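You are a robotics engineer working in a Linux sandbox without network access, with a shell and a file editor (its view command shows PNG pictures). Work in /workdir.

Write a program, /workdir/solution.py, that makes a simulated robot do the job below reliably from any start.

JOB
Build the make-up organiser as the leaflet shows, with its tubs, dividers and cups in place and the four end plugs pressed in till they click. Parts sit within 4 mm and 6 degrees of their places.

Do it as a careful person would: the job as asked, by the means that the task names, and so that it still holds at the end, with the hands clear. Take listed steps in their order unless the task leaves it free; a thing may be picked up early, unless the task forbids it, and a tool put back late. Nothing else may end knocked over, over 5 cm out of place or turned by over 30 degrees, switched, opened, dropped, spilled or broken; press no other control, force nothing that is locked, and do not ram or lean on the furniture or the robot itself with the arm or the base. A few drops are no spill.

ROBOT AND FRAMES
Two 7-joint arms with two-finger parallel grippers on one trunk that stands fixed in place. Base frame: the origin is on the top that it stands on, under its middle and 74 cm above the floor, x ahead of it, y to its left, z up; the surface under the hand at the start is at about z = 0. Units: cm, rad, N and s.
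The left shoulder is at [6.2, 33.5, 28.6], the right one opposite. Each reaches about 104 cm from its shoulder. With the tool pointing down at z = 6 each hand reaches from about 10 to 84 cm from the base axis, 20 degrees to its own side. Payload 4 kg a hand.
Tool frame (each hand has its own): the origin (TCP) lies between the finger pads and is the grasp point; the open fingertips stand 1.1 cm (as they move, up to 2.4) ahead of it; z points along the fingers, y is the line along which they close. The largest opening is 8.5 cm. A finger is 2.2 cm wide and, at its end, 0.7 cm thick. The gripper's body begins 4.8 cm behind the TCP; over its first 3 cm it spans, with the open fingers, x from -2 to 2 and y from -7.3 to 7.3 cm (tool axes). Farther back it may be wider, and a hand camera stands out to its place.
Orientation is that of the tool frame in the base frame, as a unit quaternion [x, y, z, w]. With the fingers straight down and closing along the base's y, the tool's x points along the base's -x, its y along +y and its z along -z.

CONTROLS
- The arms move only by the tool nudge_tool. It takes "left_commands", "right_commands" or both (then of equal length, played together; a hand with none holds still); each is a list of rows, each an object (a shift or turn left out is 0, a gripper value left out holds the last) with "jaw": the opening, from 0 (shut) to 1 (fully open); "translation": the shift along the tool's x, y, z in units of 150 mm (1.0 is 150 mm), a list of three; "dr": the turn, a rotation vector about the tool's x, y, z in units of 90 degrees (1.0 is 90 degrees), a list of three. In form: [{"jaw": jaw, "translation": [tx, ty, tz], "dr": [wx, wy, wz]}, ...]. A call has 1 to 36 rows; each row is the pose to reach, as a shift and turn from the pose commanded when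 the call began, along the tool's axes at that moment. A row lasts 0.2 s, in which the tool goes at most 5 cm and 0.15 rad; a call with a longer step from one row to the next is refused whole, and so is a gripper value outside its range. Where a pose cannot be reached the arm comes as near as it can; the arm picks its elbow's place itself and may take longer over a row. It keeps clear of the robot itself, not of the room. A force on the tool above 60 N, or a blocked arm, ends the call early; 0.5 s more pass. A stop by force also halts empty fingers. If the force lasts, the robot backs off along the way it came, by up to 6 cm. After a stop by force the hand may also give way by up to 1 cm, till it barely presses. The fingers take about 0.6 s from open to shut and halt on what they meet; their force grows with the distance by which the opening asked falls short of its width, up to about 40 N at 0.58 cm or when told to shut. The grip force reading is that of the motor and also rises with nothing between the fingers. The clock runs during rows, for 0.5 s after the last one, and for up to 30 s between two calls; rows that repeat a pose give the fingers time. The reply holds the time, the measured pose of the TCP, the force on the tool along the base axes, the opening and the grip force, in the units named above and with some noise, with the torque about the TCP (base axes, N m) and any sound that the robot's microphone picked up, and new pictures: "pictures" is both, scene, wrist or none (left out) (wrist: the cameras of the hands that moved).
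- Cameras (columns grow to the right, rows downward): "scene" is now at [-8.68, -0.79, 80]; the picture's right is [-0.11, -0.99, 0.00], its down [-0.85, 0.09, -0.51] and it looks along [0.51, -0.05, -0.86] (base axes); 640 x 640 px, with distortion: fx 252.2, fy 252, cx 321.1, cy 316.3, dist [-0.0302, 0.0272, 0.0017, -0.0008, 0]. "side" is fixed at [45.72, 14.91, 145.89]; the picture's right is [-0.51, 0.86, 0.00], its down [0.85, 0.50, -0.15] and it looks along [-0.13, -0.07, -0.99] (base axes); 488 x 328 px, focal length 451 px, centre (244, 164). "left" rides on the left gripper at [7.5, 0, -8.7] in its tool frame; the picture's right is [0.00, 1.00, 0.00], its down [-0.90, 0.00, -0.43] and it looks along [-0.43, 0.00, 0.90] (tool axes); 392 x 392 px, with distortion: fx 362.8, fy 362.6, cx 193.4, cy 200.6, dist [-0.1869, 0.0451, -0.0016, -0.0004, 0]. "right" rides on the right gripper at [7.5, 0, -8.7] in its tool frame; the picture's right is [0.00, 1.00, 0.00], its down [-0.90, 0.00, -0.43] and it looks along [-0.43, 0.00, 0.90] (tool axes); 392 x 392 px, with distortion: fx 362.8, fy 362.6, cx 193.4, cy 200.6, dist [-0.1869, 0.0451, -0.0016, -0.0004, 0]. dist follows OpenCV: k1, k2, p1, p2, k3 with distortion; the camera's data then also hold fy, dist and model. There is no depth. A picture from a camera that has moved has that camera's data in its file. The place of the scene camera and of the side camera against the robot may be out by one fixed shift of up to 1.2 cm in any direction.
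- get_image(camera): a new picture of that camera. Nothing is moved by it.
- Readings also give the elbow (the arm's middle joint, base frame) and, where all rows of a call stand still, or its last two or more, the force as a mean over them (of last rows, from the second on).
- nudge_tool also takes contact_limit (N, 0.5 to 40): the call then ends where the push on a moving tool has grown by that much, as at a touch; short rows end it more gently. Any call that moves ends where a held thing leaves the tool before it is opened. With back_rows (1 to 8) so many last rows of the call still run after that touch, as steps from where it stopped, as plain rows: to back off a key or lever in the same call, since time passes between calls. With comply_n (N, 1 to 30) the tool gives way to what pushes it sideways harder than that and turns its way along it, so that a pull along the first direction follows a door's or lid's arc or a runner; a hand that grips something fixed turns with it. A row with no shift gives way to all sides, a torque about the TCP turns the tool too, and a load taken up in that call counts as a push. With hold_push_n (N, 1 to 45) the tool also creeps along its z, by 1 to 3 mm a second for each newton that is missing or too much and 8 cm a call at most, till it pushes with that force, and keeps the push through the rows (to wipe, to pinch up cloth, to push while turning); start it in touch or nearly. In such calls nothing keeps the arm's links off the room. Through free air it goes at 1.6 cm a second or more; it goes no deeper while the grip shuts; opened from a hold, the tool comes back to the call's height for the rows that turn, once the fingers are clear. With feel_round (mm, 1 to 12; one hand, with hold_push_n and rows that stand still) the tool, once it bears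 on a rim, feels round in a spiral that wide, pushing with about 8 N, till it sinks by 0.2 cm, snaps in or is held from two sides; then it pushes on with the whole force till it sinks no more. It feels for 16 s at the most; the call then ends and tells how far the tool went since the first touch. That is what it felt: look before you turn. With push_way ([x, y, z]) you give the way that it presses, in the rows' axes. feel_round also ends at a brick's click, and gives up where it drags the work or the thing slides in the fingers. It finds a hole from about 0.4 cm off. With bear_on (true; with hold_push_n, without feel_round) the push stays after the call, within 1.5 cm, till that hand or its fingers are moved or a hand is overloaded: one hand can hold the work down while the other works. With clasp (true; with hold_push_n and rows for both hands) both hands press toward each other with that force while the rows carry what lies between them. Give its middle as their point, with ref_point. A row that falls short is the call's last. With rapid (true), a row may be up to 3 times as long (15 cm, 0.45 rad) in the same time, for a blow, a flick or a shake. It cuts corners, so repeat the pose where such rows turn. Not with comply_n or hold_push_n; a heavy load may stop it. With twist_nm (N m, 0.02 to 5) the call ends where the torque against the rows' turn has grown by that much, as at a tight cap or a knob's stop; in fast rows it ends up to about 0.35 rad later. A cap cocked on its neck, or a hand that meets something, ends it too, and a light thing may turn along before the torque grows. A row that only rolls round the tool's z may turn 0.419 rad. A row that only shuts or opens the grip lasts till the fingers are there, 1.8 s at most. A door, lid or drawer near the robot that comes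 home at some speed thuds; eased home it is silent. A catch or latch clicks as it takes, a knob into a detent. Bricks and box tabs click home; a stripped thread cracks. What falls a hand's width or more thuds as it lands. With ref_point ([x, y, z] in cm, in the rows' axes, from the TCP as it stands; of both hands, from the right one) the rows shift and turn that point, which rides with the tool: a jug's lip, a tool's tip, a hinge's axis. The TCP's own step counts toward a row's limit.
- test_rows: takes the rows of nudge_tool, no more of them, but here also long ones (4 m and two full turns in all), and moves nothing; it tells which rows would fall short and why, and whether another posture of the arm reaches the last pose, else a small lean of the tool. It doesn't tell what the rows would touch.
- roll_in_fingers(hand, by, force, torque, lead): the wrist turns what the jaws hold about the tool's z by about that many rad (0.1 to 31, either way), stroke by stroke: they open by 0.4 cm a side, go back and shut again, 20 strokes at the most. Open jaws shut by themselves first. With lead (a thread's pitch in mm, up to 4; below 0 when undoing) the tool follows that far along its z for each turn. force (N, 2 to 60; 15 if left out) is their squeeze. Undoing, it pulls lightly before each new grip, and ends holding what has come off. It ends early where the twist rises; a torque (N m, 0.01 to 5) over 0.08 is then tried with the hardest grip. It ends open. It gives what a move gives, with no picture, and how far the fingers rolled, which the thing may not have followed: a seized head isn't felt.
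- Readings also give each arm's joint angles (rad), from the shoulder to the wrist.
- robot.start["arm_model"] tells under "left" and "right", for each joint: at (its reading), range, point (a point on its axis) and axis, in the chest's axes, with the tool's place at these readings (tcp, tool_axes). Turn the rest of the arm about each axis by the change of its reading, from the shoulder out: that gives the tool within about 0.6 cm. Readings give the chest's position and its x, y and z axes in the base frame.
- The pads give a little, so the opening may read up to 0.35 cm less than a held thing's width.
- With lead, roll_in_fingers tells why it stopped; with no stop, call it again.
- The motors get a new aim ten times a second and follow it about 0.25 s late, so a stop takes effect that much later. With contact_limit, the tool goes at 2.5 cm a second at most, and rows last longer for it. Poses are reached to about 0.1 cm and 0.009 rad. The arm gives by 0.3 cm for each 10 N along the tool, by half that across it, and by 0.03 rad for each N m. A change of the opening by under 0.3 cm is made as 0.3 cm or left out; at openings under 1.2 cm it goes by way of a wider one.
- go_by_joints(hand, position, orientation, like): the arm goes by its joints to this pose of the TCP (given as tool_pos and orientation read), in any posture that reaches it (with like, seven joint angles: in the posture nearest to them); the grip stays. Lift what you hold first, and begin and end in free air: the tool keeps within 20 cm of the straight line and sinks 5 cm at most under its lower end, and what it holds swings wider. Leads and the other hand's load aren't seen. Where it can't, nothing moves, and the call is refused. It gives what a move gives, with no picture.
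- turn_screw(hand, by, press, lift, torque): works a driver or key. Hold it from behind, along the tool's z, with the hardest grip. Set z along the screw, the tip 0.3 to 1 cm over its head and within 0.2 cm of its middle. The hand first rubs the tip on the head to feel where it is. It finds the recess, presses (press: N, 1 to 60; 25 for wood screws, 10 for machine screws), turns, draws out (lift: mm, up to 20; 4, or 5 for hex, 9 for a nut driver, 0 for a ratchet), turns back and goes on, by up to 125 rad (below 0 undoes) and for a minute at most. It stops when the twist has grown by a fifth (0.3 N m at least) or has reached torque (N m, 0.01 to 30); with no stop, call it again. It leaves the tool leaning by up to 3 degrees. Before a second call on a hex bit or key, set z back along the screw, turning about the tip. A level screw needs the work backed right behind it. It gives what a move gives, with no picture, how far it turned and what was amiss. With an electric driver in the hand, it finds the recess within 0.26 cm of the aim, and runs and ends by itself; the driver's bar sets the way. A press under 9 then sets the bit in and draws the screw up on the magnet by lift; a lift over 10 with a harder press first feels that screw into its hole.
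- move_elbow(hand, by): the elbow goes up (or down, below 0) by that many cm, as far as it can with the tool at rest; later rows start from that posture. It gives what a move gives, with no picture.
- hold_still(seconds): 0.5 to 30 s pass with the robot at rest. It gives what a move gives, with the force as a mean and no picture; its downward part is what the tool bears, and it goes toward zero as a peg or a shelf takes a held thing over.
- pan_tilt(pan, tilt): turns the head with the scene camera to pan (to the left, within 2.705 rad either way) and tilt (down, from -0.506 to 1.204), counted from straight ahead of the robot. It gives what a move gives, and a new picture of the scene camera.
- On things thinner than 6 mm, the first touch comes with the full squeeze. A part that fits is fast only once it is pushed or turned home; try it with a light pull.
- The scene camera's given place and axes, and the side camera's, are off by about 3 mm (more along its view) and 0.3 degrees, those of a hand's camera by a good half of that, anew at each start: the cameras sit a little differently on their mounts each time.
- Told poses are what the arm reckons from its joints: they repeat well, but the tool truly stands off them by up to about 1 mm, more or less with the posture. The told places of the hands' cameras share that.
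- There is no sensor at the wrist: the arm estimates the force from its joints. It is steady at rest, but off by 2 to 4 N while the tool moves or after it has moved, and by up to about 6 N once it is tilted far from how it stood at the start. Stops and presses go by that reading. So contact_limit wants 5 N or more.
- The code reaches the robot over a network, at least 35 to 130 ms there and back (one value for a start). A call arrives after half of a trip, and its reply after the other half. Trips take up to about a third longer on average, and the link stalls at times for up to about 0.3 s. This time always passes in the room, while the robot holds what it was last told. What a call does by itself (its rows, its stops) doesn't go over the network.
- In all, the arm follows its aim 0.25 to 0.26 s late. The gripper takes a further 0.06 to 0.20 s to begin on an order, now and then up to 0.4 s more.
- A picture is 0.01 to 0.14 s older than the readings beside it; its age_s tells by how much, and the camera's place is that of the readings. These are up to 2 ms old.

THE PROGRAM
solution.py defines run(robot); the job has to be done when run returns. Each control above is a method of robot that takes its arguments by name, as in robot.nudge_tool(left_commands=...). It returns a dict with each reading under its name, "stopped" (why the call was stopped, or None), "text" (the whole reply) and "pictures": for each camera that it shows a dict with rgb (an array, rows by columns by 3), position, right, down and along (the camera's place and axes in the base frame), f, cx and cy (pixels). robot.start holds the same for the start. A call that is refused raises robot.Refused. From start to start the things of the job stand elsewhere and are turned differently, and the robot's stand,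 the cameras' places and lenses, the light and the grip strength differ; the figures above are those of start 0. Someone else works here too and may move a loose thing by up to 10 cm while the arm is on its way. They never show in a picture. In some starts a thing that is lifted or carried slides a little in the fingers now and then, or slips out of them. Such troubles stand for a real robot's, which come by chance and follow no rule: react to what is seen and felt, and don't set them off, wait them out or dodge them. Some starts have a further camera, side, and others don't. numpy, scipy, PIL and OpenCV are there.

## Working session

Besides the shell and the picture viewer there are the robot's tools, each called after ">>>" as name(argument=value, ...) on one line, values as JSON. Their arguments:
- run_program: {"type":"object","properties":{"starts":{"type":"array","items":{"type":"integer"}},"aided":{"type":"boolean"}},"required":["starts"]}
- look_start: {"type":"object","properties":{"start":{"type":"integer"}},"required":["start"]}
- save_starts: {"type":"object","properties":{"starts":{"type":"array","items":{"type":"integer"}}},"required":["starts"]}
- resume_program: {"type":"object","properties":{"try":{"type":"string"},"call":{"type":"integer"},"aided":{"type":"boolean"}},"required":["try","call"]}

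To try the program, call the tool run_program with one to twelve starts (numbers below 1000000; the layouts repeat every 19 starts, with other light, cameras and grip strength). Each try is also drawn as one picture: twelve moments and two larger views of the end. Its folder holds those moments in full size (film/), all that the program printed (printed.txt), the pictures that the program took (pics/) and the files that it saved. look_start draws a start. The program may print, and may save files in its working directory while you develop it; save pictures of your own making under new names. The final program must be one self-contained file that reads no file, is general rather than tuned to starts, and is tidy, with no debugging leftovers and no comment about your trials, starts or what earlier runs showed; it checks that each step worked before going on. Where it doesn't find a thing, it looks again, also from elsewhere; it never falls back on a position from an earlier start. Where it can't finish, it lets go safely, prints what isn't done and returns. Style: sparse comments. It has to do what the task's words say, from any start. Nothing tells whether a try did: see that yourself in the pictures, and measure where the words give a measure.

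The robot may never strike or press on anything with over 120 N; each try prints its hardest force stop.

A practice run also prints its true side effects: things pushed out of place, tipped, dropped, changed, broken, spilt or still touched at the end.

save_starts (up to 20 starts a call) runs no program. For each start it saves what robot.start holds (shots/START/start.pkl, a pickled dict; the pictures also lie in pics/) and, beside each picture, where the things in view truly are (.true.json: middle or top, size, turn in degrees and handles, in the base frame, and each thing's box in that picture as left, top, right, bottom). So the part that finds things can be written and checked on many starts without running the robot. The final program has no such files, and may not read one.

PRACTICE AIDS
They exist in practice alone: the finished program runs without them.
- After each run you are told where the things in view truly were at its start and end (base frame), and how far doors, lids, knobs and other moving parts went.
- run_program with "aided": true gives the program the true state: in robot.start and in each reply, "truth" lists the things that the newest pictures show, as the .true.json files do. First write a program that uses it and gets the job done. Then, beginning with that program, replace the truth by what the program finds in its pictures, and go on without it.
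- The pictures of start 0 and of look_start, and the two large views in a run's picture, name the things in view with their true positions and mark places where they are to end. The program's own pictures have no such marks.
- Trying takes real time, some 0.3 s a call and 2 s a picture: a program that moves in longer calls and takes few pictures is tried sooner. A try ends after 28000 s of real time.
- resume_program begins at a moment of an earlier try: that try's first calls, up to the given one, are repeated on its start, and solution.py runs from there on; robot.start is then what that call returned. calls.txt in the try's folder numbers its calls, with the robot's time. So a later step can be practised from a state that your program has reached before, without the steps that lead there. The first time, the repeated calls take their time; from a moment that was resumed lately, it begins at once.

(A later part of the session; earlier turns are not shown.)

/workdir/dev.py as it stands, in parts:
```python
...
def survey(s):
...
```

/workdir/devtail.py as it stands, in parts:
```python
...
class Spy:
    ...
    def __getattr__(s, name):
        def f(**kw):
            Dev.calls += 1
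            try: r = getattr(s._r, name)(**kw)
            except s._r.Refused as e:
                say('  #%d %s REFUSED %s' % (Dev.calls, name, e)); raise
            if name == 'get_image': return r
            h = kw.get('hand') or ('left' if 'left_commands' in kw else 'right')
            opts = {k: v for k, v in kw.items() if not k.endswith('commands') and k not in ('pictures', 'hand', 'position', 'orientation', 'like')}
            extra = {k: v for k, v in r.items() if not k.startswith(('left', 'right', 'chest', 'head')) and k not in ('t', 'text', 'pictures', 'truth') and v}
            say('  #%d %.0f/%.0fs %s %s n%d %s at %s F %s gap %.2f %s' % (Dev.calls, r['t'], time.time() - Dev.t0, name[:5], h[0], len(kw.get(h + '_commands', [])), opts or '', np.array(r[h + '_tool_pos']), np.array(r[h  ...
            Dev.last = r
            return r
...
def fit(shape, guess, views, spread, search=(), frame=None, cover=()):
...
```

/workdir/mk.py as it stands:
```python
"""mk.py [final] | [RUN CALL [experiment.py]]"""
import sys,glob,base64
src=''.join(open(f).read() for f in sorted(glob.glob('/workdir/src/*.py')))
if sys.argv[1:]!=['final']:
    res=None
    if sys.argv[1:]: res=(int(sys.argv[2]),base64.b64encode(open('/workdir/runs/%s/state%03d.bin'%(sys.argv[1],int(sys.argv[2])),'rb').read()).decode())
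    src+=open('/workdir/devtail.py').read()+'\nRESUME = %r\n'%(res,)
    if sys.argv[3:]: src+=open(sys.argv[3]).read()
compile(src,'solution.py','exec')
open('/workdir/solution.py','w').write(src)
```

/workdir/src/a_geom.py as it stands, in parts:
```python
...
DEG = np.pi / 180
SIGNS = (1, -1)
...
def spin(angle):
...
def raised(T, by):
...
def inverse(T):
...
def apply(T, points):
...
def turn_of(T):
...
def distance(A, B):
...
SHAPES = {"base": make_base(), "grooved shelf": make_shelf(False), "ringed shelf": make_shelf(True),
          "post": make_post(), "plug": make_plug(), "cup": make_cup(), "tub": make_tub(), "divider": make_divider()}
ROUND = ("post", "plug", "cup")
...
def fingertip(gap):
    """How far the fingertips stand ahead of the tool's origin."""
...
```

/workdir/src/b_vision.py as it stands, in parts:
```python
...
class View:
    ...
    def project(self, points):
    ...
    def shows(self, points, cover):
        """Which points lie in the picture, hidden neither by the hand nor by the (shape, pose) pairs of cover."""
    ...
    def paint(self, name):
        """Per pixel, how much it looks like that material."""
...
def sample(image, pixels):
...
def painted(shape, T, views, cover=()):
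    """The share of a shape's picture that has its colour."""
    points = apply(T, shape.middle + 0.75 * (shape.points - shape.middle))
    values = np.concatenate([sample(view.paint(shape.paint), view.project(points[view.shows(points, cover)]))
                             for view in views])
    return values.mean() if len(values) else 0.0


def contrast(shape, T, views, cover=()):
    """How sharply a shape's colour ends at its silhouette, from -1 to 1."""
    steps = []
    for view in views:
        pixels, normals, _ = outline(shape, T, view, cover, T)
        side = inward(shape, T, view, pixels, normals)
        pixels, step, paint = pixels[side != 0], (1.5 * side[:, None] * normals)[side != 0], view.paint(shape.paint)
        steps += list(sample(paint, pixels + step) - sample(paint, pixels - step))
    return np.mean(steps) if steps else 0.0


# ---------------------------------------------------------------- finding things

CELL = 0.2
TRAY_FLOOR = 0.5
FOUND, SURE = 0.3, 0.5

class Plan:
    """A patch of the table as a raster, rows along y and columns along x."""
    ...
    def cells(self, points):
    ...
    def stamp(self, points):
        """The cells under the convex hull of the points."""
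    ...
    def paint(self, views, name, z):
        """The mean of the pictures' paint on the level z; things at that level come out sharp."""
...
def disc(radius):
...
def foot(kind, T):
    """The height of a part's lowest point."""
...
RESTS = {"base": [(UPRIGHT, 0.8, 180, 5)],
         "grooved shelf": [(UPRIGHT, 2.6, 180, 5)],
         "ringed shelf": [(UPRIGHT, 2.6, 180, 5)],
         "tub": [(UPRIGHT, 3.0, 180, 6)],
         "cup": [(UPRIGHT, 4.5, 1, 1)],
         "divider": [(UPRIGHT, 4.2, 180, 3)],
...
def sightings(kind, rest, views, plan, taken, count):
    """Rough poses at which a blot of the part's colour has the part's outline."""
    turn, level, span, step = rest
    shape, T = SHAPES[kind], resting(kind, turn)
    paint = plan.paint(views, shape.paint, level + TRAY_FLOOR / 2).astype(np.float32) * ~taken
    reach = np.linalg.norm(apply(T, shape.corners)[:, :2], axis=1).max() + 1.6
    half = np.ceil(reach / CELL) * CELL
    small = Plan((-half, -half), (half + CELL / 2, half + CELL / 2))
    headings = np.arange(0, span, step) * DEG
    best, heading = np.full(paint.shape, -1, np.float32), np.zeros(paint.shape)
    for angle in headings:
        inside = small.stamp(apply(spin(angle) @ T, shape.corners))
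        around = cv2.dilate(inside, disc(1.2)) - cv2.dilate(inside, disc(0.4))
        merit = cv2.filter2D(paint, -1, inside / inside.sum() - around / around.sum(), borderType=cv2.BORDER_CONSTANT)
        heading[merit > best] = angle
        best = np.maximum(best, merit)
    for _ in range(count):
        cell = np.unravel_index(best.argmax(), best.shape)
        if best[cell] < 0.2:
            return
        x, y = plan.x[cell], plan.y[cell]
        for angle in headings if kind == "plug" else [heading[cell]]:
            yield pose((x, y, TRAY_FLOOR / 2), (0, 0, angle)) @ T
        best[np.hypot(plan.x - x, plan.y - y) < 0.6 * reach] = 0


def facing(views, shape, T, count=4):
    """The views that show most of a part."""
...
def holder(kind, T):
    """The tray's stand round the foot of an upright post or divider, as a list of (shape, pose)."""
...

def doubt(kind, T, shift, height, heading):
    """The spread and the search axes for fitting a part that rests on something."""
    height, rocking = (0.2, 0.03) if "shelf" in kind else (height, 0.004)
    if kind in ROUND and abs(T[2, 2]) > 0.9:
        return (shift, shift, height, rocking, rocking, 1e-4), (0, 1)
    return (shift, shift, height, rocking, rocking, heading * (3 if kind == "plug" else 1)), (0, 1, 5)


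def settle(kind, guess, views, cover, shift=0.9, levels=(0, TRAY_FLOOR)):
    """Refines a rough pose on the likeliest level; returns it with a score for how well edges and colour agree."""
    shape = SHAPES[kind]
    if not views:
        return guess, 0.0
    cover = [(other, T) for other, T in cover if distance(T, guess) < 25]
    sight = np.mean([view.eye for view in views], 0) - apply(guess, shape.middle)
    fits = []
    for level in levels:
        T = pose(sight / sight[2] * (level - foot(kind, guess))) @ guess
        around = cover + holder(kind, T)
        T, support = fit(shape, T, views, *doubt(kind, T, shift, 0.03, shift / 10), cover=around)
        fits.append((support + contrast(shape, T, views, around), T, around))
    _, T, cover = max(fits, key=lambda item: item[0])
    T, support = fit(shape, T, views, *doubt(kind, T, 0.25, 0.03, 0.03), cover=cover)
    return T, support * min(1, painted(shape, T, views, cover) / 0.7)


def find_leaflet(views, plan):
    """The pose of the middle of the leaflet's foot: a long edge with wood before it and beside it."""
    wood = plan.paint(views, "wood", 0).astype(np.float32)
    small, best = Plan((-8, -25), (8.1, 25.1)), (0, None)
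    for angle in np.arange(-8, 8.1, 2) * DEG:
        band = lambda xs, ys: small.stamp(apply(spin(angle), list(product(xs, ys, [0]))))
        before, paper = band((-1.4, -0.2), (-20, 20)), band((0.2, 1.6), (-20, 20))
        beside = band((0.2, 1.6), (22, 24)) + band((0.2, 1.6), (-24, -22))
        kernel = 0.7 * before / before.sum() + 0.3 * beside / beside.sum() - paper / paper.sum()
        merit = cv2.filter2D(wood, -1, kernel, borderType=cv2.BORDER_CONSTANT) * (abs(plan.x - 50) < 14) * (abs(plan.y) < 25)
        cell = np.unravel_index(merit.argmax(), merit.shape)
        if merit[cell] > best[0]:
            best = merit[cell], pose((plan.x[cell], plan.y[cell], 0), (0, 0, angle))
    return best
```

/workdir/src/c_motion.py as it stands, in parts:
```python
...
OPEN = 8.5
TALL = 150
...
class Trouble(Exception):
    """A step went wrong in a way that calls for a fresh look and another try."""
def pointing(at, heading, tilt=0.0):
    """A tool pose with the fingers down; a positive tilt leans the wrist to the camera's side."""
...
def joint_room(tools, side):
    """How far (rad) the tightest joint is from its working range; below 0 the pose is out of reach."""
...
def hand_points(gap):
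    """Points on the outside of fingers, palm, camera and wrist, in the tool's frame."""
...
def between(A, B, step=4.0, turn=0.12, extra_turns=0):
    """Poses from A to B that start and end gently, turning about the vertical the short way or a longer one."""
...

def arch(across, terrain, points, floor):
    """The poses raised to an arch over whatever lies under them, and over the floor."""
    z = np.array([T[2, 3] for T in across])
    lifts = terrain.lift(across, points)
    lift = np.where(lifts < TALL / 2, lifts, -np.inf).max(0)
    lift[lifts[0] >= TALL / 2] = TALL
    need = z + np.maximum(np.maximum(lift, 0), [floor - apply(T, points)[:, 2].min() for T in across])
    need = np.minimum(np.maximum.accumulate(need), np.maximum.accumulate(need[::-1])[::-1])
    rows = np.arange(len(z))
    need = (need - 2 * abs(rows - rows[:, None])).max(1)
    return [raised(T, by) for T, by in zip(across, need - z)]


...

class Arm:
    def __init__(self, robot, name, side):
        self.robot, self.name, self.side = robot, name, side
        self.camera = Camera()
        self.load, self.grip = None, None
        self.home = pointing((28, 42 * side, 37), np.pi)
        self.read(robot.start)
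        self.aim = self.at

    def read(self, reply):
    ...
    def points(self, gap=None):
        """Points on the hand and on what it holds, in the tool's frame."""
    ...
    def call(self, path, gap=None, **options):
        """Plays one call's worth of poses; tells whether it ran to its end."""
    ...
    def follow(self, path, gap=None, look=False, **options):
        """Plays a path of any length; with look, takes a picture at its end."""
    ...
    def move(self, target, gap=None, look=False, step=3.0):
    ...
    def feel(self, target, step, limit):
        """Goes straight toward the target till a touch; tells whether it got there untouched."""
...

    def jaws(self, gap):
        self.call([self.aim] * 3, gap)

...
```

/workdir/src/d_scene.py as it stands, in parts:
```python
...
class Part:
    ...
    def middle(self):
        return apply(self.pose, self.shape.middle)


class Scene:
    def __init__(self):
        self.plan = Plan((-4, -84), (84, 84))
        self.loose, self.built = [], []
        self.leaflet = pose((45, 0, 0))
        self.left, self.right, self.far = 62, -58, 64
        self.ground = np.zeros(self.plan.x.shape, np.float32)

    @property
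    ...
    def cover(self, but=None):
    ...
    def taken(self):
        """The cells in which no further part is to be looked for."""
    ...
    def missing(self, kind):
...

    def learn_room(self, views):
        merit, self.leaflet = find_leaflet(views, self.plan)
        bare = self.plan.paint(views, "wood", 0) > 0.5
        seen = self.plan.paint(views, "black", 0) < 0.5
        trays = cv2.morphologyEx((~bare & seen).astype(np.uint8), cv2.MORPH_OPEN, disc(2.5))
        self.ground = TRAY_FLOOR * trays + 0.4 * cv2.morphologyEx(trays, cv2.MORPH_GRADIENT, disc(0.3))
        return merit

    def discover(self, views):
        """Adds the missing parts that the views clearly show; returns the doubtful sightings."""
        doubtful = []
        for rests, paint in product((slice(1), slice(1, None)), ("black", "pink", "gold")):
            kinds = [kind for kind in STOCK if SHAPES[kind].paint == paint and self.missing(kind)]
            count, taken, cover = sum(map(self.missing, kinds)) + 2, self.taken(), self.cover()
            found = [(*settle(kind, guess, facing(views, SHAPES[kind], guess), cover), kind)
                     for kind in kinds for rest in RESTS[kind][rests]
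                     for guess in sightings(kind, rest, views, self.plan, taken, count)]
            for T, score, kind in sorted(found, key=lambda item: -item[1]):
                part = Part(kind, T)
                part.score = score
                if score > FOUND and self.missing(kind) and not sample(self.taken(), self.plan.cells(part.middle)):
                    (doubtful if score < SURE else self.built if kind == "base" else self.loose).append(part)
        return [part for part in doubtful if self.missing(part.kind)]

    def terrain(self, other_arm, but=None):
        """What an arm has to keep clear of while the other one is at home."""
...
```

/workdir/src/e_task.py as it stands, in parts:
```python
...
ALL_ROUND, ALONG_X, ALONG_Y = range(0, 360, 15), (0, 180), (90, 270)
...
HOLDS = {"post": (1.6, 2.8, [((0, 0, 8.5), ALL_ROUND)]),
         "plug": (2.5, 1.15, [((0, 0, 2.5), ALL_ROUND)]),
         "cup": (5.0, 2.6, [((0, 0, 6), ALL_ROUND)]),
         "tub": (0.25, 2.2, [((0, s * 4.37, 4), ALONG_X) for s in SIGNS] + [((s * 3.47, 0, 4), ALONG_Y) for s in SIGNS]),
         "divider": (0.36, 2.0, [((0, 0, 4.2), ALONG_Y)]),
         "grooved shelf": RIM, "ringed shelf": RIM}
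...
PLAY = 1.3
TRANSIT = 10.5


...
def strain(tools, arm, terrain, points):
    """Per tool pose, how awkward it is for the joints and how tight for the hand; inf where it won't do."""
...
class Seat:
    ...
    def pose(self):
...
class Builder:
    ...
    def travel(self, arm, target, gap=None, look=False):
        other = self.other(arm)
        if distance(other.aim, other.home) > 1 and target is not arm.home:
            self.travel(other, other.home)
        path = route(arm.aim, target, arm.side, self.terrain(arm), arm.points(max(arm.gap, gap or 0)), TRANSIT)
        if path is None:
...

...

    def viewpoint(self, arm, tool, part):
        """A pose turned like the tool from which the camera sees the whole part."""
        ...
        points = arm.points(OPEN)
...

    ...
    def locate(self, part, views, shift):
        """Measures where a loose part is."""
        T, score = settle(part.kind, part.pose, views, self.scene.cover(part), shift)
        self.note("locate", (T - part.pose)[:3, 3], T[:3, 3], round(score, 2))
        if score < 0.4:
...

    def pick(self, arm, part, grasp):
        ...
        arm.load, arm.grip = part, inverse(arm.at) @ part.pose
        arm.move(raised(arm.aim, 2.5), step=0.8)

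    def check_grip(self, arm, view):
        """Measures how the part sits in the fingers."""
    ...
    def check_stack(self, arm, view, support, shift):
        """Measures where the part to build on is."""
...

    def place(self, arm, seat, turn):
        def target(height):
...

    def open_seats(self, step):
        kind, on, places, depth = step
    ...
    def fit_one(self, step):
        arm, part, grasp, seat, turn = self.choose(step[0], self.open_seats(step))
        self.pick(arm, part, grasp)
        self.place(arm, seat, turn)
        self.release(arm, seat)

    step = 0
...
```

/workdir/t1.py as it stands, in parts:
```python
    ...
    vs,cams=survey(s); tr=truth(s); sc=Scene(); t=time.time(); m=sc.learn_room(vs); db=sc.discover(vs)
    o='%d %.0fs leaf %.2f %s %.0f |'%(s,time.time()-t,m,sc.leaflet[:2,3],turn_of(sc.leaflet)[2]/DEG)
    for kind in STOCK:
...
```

```bash
cd /workdir && python3 - <<'E'
p='src/c_motion.py'; s=open(p).read()
a=s.index('def arch('); b=s.index('class Arm:')
s=s[:a]+'''def arch(across, terrain, points, floor, low):
    """The poses raised over the floor and over what lies under them, closely if low."""
    z = np.array([T[2, 3] for T in across])
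    lifts = terrain.lift(across, points)[:3 if low else 4] + 0.3
    lift = np.where(lifts < TALL / 2, lifts, -np.inf).max(0)
    lift[lifts[0] >= TALL / 2] = TALL
    need = z + np.maximum(lift, [floor - apply(T, points)[:, 2].min() for T in across])
    need = np.maximum(need, min(z[0], z[-1]) if low else z)
    need[[0, -1]] = np.maximum(need, z)[[0, -1]]
    rows = np.arange(len(z))
    if not low:
        need = np.minimum(np.maximum.accumulate(need), np.maximum.accumulate(need[::-1])[::-1])
    need = (need - (3 if low else 2) * np.maximum(abs(rows - rows[:, None]) - 1, 0)).max(1)
    return [raised(T, by) for T, by in zip(across, need - z)]


def route(A, B, side, terrain, points, carrying):
    """A way up from A, across and down to B that keeps the points clear; None if there is none.

    What is carried goes low and slowly, so that it would not fall far."""
    def over_hub(T):
        return pointing((36, 22 * side, T[2, 3]), np.arctan2(-T[0, 1], T[1, 1]))

    floor, step = (3.3, 2) if carrying else (10.5, 4)
    room = min(0, *joint_room([A, B], side)) - 0.02
    for by_hub, higher, extra in product((False, True), (0, 6, 14), (0, 1, -1)):
        first, last = (over_hub(A), over_hub(B)) if by_hub else (A, B)
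        across = between(first, last, step, extra_turns=extra)
        if by_hub:
            across = between(A, first, step) + across + between(last, B, step)
        across = arch([A] + across, terrain, points, floor + higher, carrying)
        if max(T[2, 3] for T in across) < 50 and joint_room(across, side).min() > room:
            return between(A, across[0], 3) + across[1:] + between(across[-1], B, 0.75 * step)
    return None


'''+s[b:]
s=s.replace('''    def jaws(self, gap):''','''    def push(self, force, rows=5, **options):
        """Bears straight down with that force."""
        self.call([self.aim] * rows, hold_push_n=force, push_way=(-self.aim[2, :3]).tolist(), **options)
        self.aim = self.at

    def jaws(self, gap):''')
open(p,'w').write(s)

p='src/e_task.py'; s=open(p).read()
s=s.replace("arm.points(max(arm.gap, gap or 0)), TRANSIT)","arm.points(max(arm.gap, gap or 0)), bool(arm.load))").replace("TRANSIT = 10.5\n","")
s=s.replace('''        T, score = settle(part.kind, part.pose, views, self.scene.cover(part), shift)
''','''        T, score = settle(part.kind, part.pose, views, self.scene.cover(part), shift, [part.level])
''')
s=s.replace("def viewpoint(self, arm, tool, part):","def viewpoint(self, arm, tool, part):")
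a=s.index('    def place('); b=s.index('    def open_seats(')
s=s[:a]+'''    def align(self, arm, seat, turn, shift):
        """Brings the part just over its seat, by what the camera sees of both; returns the tool's pose when seated."""
        for _ in range(3):
            hover = raised(seat.pose @ turn @ inverse(arm.grip), seat.depth + 0.9)
            far = distance(arm.aim, hover) > 3
            view = self.travel(arm, hover, look=True) if far else arm.move(hover, look=True, step=0.6)
            self.check_grip(arm, view)
            if "shelf" not in seat.kind:
                self.check_stack(arm, view, seat.support, shift)
            target = seat.pose @ turn @ inverse(arm.grip)
            if distance(raised(target, seat.depth + 0.9), hover) < 0.35:
                break
        return target

    def place(self, arm, seat, turn):
        for attempt in range(4):
            target = self.align(arm, seat, turn, 0.25 if seat.kind == "tub" else 0.6)
            entry = raised(target, seat.depth + 0.4)
            arm.follow(between(arm.aim, entry, 0.25) + between(entry, raised(target, -0.5), 0.2), contact_limit=10)
            self.note("touch", (inverse(seat.pose) @ arm.at @ arm.grip)[:3, 3])
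            arm.push(10)
            short = (inverse(seat.pose) @ arm.at @ arm.grip)[2, 3]
            self.note("pushed", (inverse(seat.pose) @ arm.at @ arm.grip)[:3, 3])
            if short < max(0.15, seat.depth - 0.45):
                return
            if attempt >= 1 or seat.kind == "plug":
                arm.push(14, feel_round=3)
                short = (inverse(seat.pose) @ arm.at @ arm.grip)[2, 3]
                self.note("felt", (inverse(seat.pose) @ arm.at @ arm.grip)[:3, 3])
                if short < max(0.15, seat.depth - 0.45):
                    return
        raise Trouble(f"the {seat.kind} doesn't go into its place")

    def release(self, arm, seat):
        part, arm.load = arm.load, None
        arm.jaws(HOLDS[part.kind][0] + PLAY)
        part.pose = seat.pose
        self.scene.built.append(part)
        arm.move(raised(arm.aim, HOLDS[part.kind][1] + 1), step=1.2)
        self.inspect(arm, part, seat)
        return part

    def inspect(self, arm, part, seat):
        view = self.travel(arm, self.viewpoint(arm, arm.aim, part), OPEN, True)
        self.check_stack(arm, view, seat.support, 0.6)
        T, found = fit(part.shape, part.pose, [view], (0.15, 0.15, 0.8, 0.02, 0.02, 0.02), (2,), cover=self.scene.cover(part))
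        self.note("seated", (inverse(seat.pose) @ T)[:3, 3], found)

    def press(self, arm, part):
        top = apply(part.pose, (0, 0, 2.5))
        tools = [pointing(top, heading * DEG, tilt) @ pose((-0.9 * np.sign(tilt), 0, -fingertip(0)))
                 for tilt in TILTS for heading in ALL_ROUND]
        cost = strain([raised(T, 0.5) for T in tools], arm, self.terrain(arm, part), hand_points(0))
        cost += [6 * T[2, 0] ** 2 + 0.1 * np.linalg.norm(turn_of(inverse(arm.aim) @ T)) for T in tools]
        tool = tools[cost.argmin()]
        self.travel(arm, raised(tool, 2), 0)
        arm.feel(raised(tool, -0.5), 0.25, 6)
        for force in (10, 20, 30, 45):
            arm.push(force)
            self.note("press", force, (inverse(tool) @ arm.at)[:3, 3], self.arms[0].reply["text"].split("head pan")[1][28:] if arm is self.arms[0] else arm.reply["text"].split("head pan")[1][28:])
        arm.move(raised(arm.aim, 3), step=1)

'''+s[b:]
s=s.replace('''        self.pick(arm, part, grasp)
        self.place(arm, seat, turn)
        self.release(arm, seat)
''','''        if part.kind == "tub" or "shelf" in part.kind:
            view = self.travel(arm, self.viewpoint(arm, seat.pose @ turn @ grasp, seat.support), OPEN, True)
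            self.check_stack(arm, view, seat.support, 0.8)
        self.pick(arm, part, grasp)
        self.place(arm, seat, turn)
        self.release(arm, seat)
        if part.kind == "plug":
            self.press(arm, part)
            self.inspect(arm, part, seat)
''')
s=s.replace("arm.move(raised(arm.aim, 2.5), step=0.8)","arm.move(raised(arm.aim, 2.2), step=0.8)")
open(p,'w').write(s)
p='src/d_scene.py'; s=open(p).read()
s=s.replace('''        return apply(self.pose, self.shape.middle)
''','''        return apply(self.pose, self.shape.middle)

    @property
    def level(self):
        """The height of what it stands on."""
        z = foot(self.kind, self.pose)
        return z if "shelf" in self.kind or z > 0.8 else TRAY_FLOOR * (z > TRAY_FLOOR / 2)
''')
open(p,'w').write(s)
E
sed -i "s/extra = {k: v for k, v in r.items() if/extra = {k: v for k, v in r.items() if not k.startswith('stopped in') and/; s/if not k.endswith('commands') and k not in (/if not k.endswith('commands') and k not in ('push_way', /" devtail.py
(python3 t1.py 0 1 2 3 4 5 6 7 8 9 > v/a.txt &  python3 t1.py 10 11 12 13 14 15 16 17 18 > v/b.txt; wait); cat v/a.txt v/b.txt | sed 's/leaf[^|]*|//'; python3 t3.py 1 6; python3 mk.py
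```

```text
0 26s  rin 75 bas 64 gro 63 tub 82 74 cup 74 73 div 68@.5 57 pos 73 72 71 70 70 69 67 66 plu 80@.5 77@.5 76@.5 69@.4 ?
1 25s  rin 79 bas 58[-.4 -. -. ] gro 58[-.2 -.2 -.1] tub 83 77[ .1 -.1 -.5] cup 72[-.4 -.3 . ] 70 div 64@.5 62[-.4 -.1 -. ] pos 73 72 71 69 69 68 68 66 plu 69@.5 68@-.0 61@.5 56@-.0 ?
2 22s  rin 79 bas 69 gro 67 tub 81 76 cup 74 74 div 65@.5 59 pos 76 73 71 71 70 68 68 67 plu 82@.5 81@.5 76@-.0 75@.5 ?
3 24s  rin 78 bas 67 gro 65 tub 80 76 cup 76 73 div 73 68@.4 pos 76 74 73 73 72 71 71 70 plu 81@.5 78@.0 78@.5 76@.5 ?
4 25s  rin 77 bas 68 gro 64 tub 83[ .3 -.1 -. ] 78[-.1 -.4 . ] cup 75 74 div 71 67@.5 pos 75 74 73 72 72 72 68 67 plu 80@.5 78@.5 77@.5 74@.5 ?
5 25s  rin 78 bas 66 gro 67 tub 80[ .3 -. -. ] 78[-.1 -.3 . ] cup 77[ .2 -.1 .1] 74 div 69[ .2 -.1 -. ] 65@.5 pos 75 75 73 73[ .2 -.1 -.1] 71 70 69 67 plu 84@.6 83@.5 81@.5 79@.5 ?
6 25s  rin 80 bas 69 gro 64 tub 81 80 cup 74 71 div 58 58@.5 pos 72 71[ .  .1 -.5] 70 70 69 68 67 63[ .  . -.5] plu 79@.5 75@.5 75@.0 75@.5 ?
7 37s  rin 79 bas 67 gro 61 tub 80 79 cup 76 72 div 60@.5 58 pos 74 72 72 71 70 68 68 63 plu 81@.5 79@.5 78@.5 MISSING1 ?plu33[34. -3. 1.] plu35[34. -3. 1.] plu33[34. -4. 1.] plu33[34. -3. 2.]
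8 20s  rin 77 bas 65 gro 63[ .1 .2 -.1] tub 85[-.  .4 -.5] 76 cup 71 69 div 58@.4 56 pos 67 67 67 65[ .1 .2 -.1] 65[-. -. -.5] 63[ .1 .3 -.1] 62[ .1 .3 -.1] MISSING1 plu 79@.5 73@.5 72@-.0 71@.4 ?pos45[24. 32. 5.]
9 17s  rin 78 bas 61 gro 60[ .2 .2 -.2] tub 85[ .3 -.1 -.5] 78 cup 73 70 div 67@.6 58 pos 73 71 70[ .  .2 -.5] 69 69 68 67 67[ .1 .1 -.5] plu 76@.4 72@-.1 64@.5 62@.5 ?
10 25s  rin 76 bas 67 gro 63 tub 83 81 cup 73 71 div 62@.5 62 pos 71 70 70 68 67 65 63 63[-.  . -.5] plu 79@.5 79@.5 79@.5 75@.5 ?
11 22s  rin 77 bas 69 gro 66 tub 82 80 cup 77 75 div 70@.5 60 pos 74 73 71 71 71 70 70 68 plu 82@.5 80@.5 79@.5 78@.5 ?
12 25s  rin 79 bas 67 gro 66 tub 81 78 cup 72 72 div 63 61@.5 pos 72 72 71 70 70 69 69 67 plu 82@.5 79@.5 78@.5 74@.5 ?
13 24s  rin 77 bas 62 gro 64 tub 79 77 cup 75 71 div 59@.4 58 pos 72 71 71 70 70 69 69 68 plu 74@-.1 72@.5 71@-.0 71@.4 ?
14 24s  rin 74 bas 63 gro 64 tub 81 78 cup 75 71 div 63 57@.5 pos 73 72 72 71 71 71 71 69 plu 84@.5 75@.5 73@.5 72@-.0 ?
15 25s  rin 79 bas 65 gro 62 tub 82 81[-.1 .1 -.5] cup 77 73 div 67 65@.3 pos 81 75 73 72 71 71 69 67[ .1 . -.5] plu 78@.5 78@.5 78@.0 77@.5 ?
16 25s  rin 78 bas 66 gro 60 tub 83 79 cup 76 75 div 69 68@.5 pos 76 73 72 72 72 71 70 69 plu 82@.5 82@.5 82@.5 80@.5 ?
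17 24s  rin 77 bas 70 gro 64 tub 81 73 cup 75 74 div 68 66@.5 pos 74 73 73 73 71 71 69 68 plu 83@.5 83@.5 82@.5 78@.5 ?
18 25s  rin 78 bas 65 gro 62 tub 83[-.1 -.2 -.5] 81 cup 78 72 div 66 62@.4 pos 75 75 73 71 71 70 69 69 plu 81@.5 79@.5 74@.0 72@-.1 ?Traceback (most recent call last):
  File "/workdir/t3.py", line 26, in <module>
    T=seat.pose@turn@G; b.travel(arm,raised(T,max(b.terrain(arm).lift([T],arm.points())[-1,0],TRANSIT-seat.pose[2,3])))
                                                                                              ^^^^^^^
NameError: name 'TRANSIT' is not defined
```

```bash
cd /workdir && cat > t2.py <<'E'
from dev import *
ims=[]
for s in (0,1,6,8,9,13):
    vs,c=survey(s); pl=Plan((0,-70),(70,70)); w=pl.paint(vs,'wood',0.7)
    im=cv2.cvtColor((255*w).astype(np.uint8),8)
    for k in range(0,700,50): im[k,:]=(0,0,255)
    for k in range(0,350,50): im[:,k]=(0,0,255)
    ims.append(im)
cv2.imwrite('v/o.png',np.hstack(ims))
E
python3 t2.py
```

```text
(no output)
```

View /workdir/v/o.png

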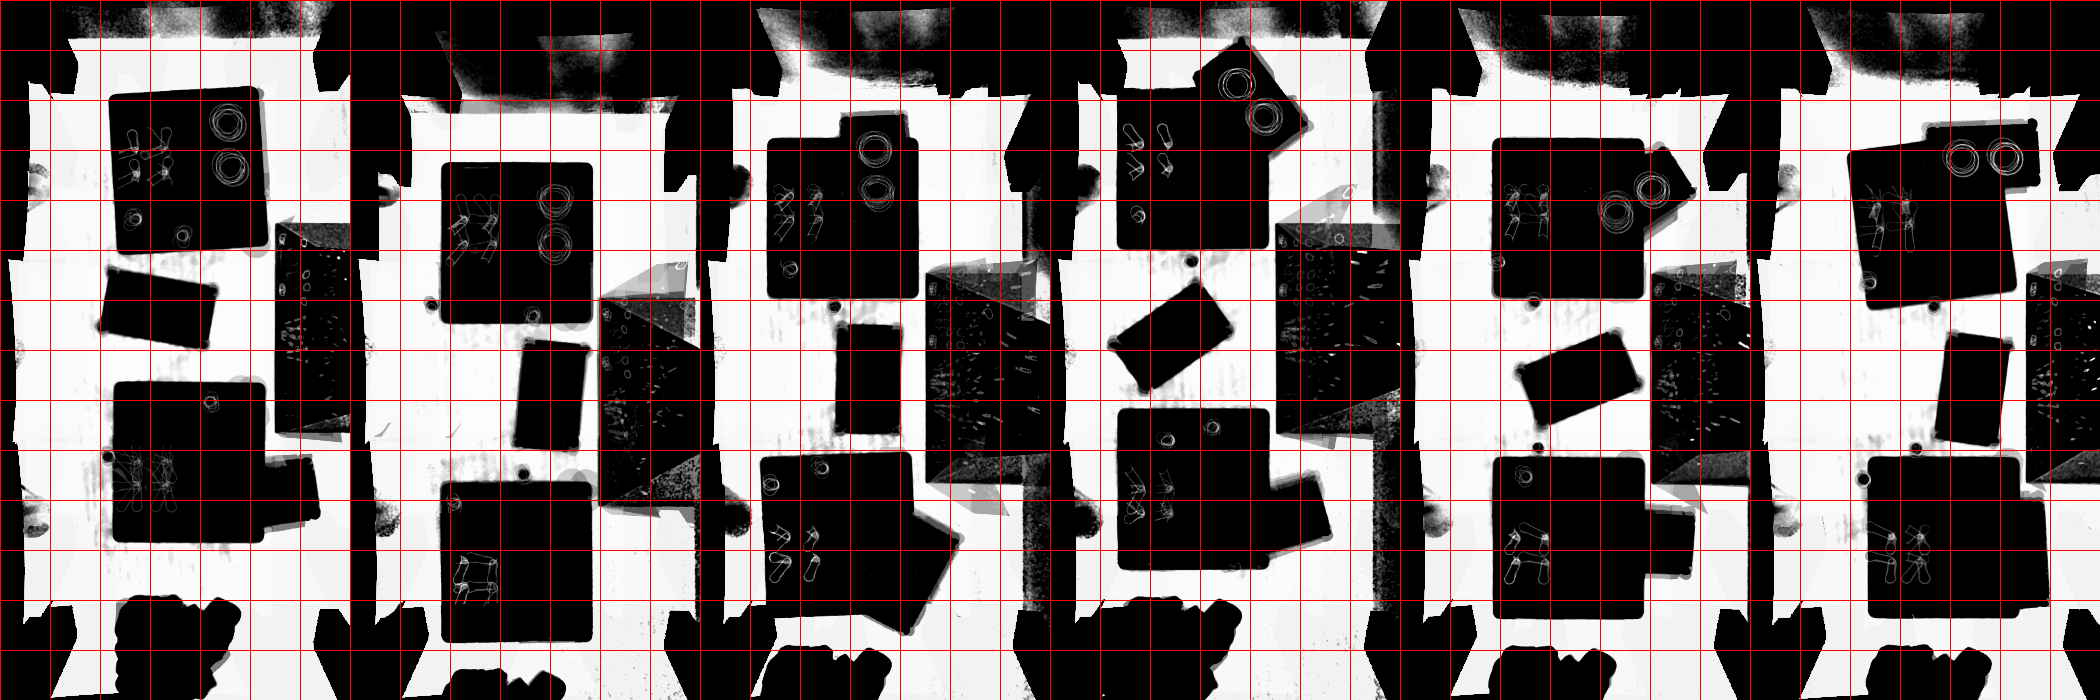

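```bash
cd /workdir && python3 - <<'E'
p='src/b_vision.py'; s=open(p).read()
a=s.index('def find_leaflet(')
s=s[:a]+'''def find_outline(wood, plan, bands, allowed, span):
    """The pose at which the weighted bands, each a list of (xs, ys) rectangles, cover the most wood."""
    small, best = Plan((-26, -26), (26.1, 26.1)), (-np.inf, None)
    for angle in np.arange(-span, span + 1) * DEG:
        kernel = 0
        for weight, rectangles in bands:
            band = np.max([small.stamp(apply(spin(angle), list(product(xs, ys, [0])))) for xs, ys in rectangles], 0)
            kernel = kernel + weight * band / band.sum()
        merit = cv2.filter2D(wood, -1, kernel, borderType=cv2.BORDER_CONSTANT) * allowed
        cell = np.unravel_index(merit.argmax(), merit.shape)
        if merit[cell] > best[0]:
            best = merit[cell], pose((plan.x[cell], plan.y[cell], 0), (0, 0, angle))
    return best[1]


def find_leaflet(wood, plan):
    """The pose of the middle of the leaflet's foot: a long edge with wood before it and beside it."""
    bands = [(0.7, [((-1.4, -0.2), (-20, 20))]), (0.3, [((0.2, 1.6), (s * 22, s * 24)) for s in SIGNS]),
             (-1, [((0.2, 1.6), (-20, 20))])]
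    return find_outline(wood, plan, bands, (abs(plan.x - 52) < 16) & (abs(plan.y) < 25), 8)


def find_tray(wood, plan, side):
    def frame(a, b):
        x, y = TRAY_HALF
        return [band for s in SIGNS for band in (((s * (x + a), s * (x + b)), (-y, y)), ((-x, x), (s * (y + a), s * (y + b))))]

    return find_outline(wood, plan, [(1, frame(0.1, 0.9)), (-1, frame(-0.9, -0.1))], side * plan.y > 5, 25)
'''
s=s.replace("TRAY_FLOOR = 0.5\n","TRAY_HALF, TRAY_FLOOR, TRAY_RIM = (15.1, 16.0), 0.5, 0.9\n")
a=s.index('def settle('); b=s.index('def find_outline(')
s=s[:a]+'''def settle(kind, guess, views, cover, shift):
    """Refines a rough pose; returns it with a score for how well edges and colour bear it out."""
    shape = SHAPES[kind]
    cover = [(other, T) for other, T in cover if distance(T, guess) < 25]
    T, _ = fit(shape, guess, views, *doubt(kind, guess, shift), cover=cover + holder(kind, guess))
    cover += holder(kind, T)
    T, support = fit(shape, T, views, *doubt(kind, T, 0.25), cover=cover)
    return T, support * min(1, painted(shape, T, views, cover) / 0.7)


'''+s[b:]
a=s.index('def doubt('); b=s.index('def settle(')
s=s[:a]+'''def doubt(kind, T, shift):
    """The spread and the search axes for fitting a part that rests on something."""
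    height, rocking = (0.25, 0.03) if "shelf" in kind else (0.03, 0.004)
    if kind in ROUND and abs(T[2, 2]) > 0.9:
        return (shift, shift, height, rocking, rocking, 1e-4), (0, 1)
    return (shift, shift, height, rocking, rocking, shift * (0.3 if kind == "plug" else 0.1)), (0, 1, 5)


'''+s[b:]
a=s.index('def contrast('); b=s.index('# ---------------------------------------------------------------- finding things')
s=s[:a]+s[b:]
s=s.replace("yield pose((x, y, TRAY_FLOOR / 2), (0, 0, angle)) @ T","yield pose((x, y, 0), (0, 0, angle)) @ T")
s=s.replace('''    values = np.concatenate([sample(view.paint(shape.paint), view.project(points[view.shows(points, cover)]))
                             for view in views])
    return values.mean() if len(values) else 0.0''','''    values = [value for view in views
              for value in sample(view.paint(shape.paint), view.project(points[view.shows(points, cover)]))]
    return np.mean(values) if values else 0.0''')
open(p,'w').write(s)

p='src/d_scene.py'; s=open(p).read()
a=s.index('    @property\n    def level'); b=s.index('class Scene:')
s=s[:a].rstrip()+'\n\n\n'+s[b:]
a=s.index('    def learn_room('); b=s.index('    def discover(')
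s=s[:a]+'''    def learn_room(self, views):
        wood = self.plan.paint(views, "wood", TRAY_FLOOR).astype(np.float32)
        self.leaflet = find_leaflet(wood, self.plan)
        self.trays = np.zeros(wood.shape, np.uint8)
        for side in SIGNS:
            corners = [(a * TRAY_HALF[0], b * TRAY_HALF[1], 0) for a, b in product(SIGNS, SIGNS)]
            self.trays |= self.plan.stamp(apply(find_tray(wood, self.plan, side), corners))
        self.ground = np.where(cv2.erode(self.trays, disc(0.6)), TRAY_FLOOR, TRAY_RIM * self.trays)

    def grounded(self, kind, T):
        """The pose lowered or raised on to the tray or the table under it."""
        on_tray = sample(self.trays, self.plan.cells(apply(T, SHAPES[kind].middle)))
        return raised(T, TRAY_FLOOR * (0.5 if "shelf" in kind else on_tray) - foot(kind, T))

    def examine(self, kind, guess, views, shift=0.9):
        part = Part(kind, self.grounded(kind, guess))
        part.pose, part.score = settle(kind, part.pose, facing(views, part.shape, part.pose), self.cover(), shift)
        return part

'''+s[b:]
a=s.index("            count, taken, cover ="); b=s.index("        return [part for part in doubtful")
s=s[:a]+'''            count, taken = sum(map(self.missing, kinds)) + 2, self.taken()
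            found = [self.examine(kind, guess, views) for kind in kinds for rest in RESTS[kind][rests]
                     for guess in sightings(kind, rest, views, self.plan, taken, count)]
            for part in sorted(found, key=lambda part: -part.score):
                if part.score > FOUND and self.missing(part.kind) and not sample(self.taken(), self.plan.cells(part.middle)):
                    (doubtful if part.score < SURE else self.built if part.kind == "base" else self.loose).append(part)
'''+s[b:]
open(p,'w').write(s)
p='src/e_task.py'; s=open(p).read()
s=s.replace("self.scene.cover(part), shift, [part.level])","self.scene.cover(part), shift)")
open(p,'w').write(s)
E
sed -i "s/leaf %.2f %s/leaf %s %s/" t1.py; sed -i "s/b.travel(arm,raised(T,max(.*/b.travel(arm,raised(T,seat.depth+.9))/" t3.py
(python3 t1.py 0 1 2 3 4 5 6 7 8 9 > v/a.txt &  python3 t1.py 10 11 12 13 14 15 16 17 18 > v/b.txt; wait); cat v/a.txt v/b.txt | sed 's/leaf None//'; python3 t3.py 1 6; python3 mk.py
```

```text
1 tuR25 tuL15 poL15 poL15 poL25 poL25 grL0 diL25 diR15 poR15 poR15 poR25 poR25 riR15 plR15 plL25 plL35 plR25 cuR15 cuL0 rows 1485 17s
6 tuL15 tuR25 poR25 poR25 poL25 poL25 grL0 diR25 diL25 poL35 poL35 poR35 poR35 riR15 plR25 plL35 plL35 plL25 cuL15 cuR15 rows 1472 17sTraceback (most recent call last):
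  File "/workdir/t1.py", line 4, in <module>
    vs,cams=survey(s); tr=truth(s); sc=Scene(); t=time.time(); m=sc.learn_room(vs); db=sc.discover(vs)
                                                                 ~~~~~~~~~~~~~^^^^
  File "<string>", line 888, in learn_room
  File "<string>", line 626, in find_leaflet
  File "<string>", line 614, in find_outline
OverflowError: Python integer -1 out of bounds for uint8
Traceback (most recent call last):
  File "/workdir/t1.py", line 4, in <module>
    vs,cams=survey(s); tr=truth(s); sc=Scene(); t=time.time(); m=sc.learn_room(vs); db=sc.discover(vs)
                                                                 ~~~~~~~~~~~~~^^^^
  File "<string>", line 888, in learn_room
  File "<string>", line 626, in find_leaflet
  File "<string>", line 614, in find_outline
OverflowError: Python integer -1 out of bounds for uint8
```

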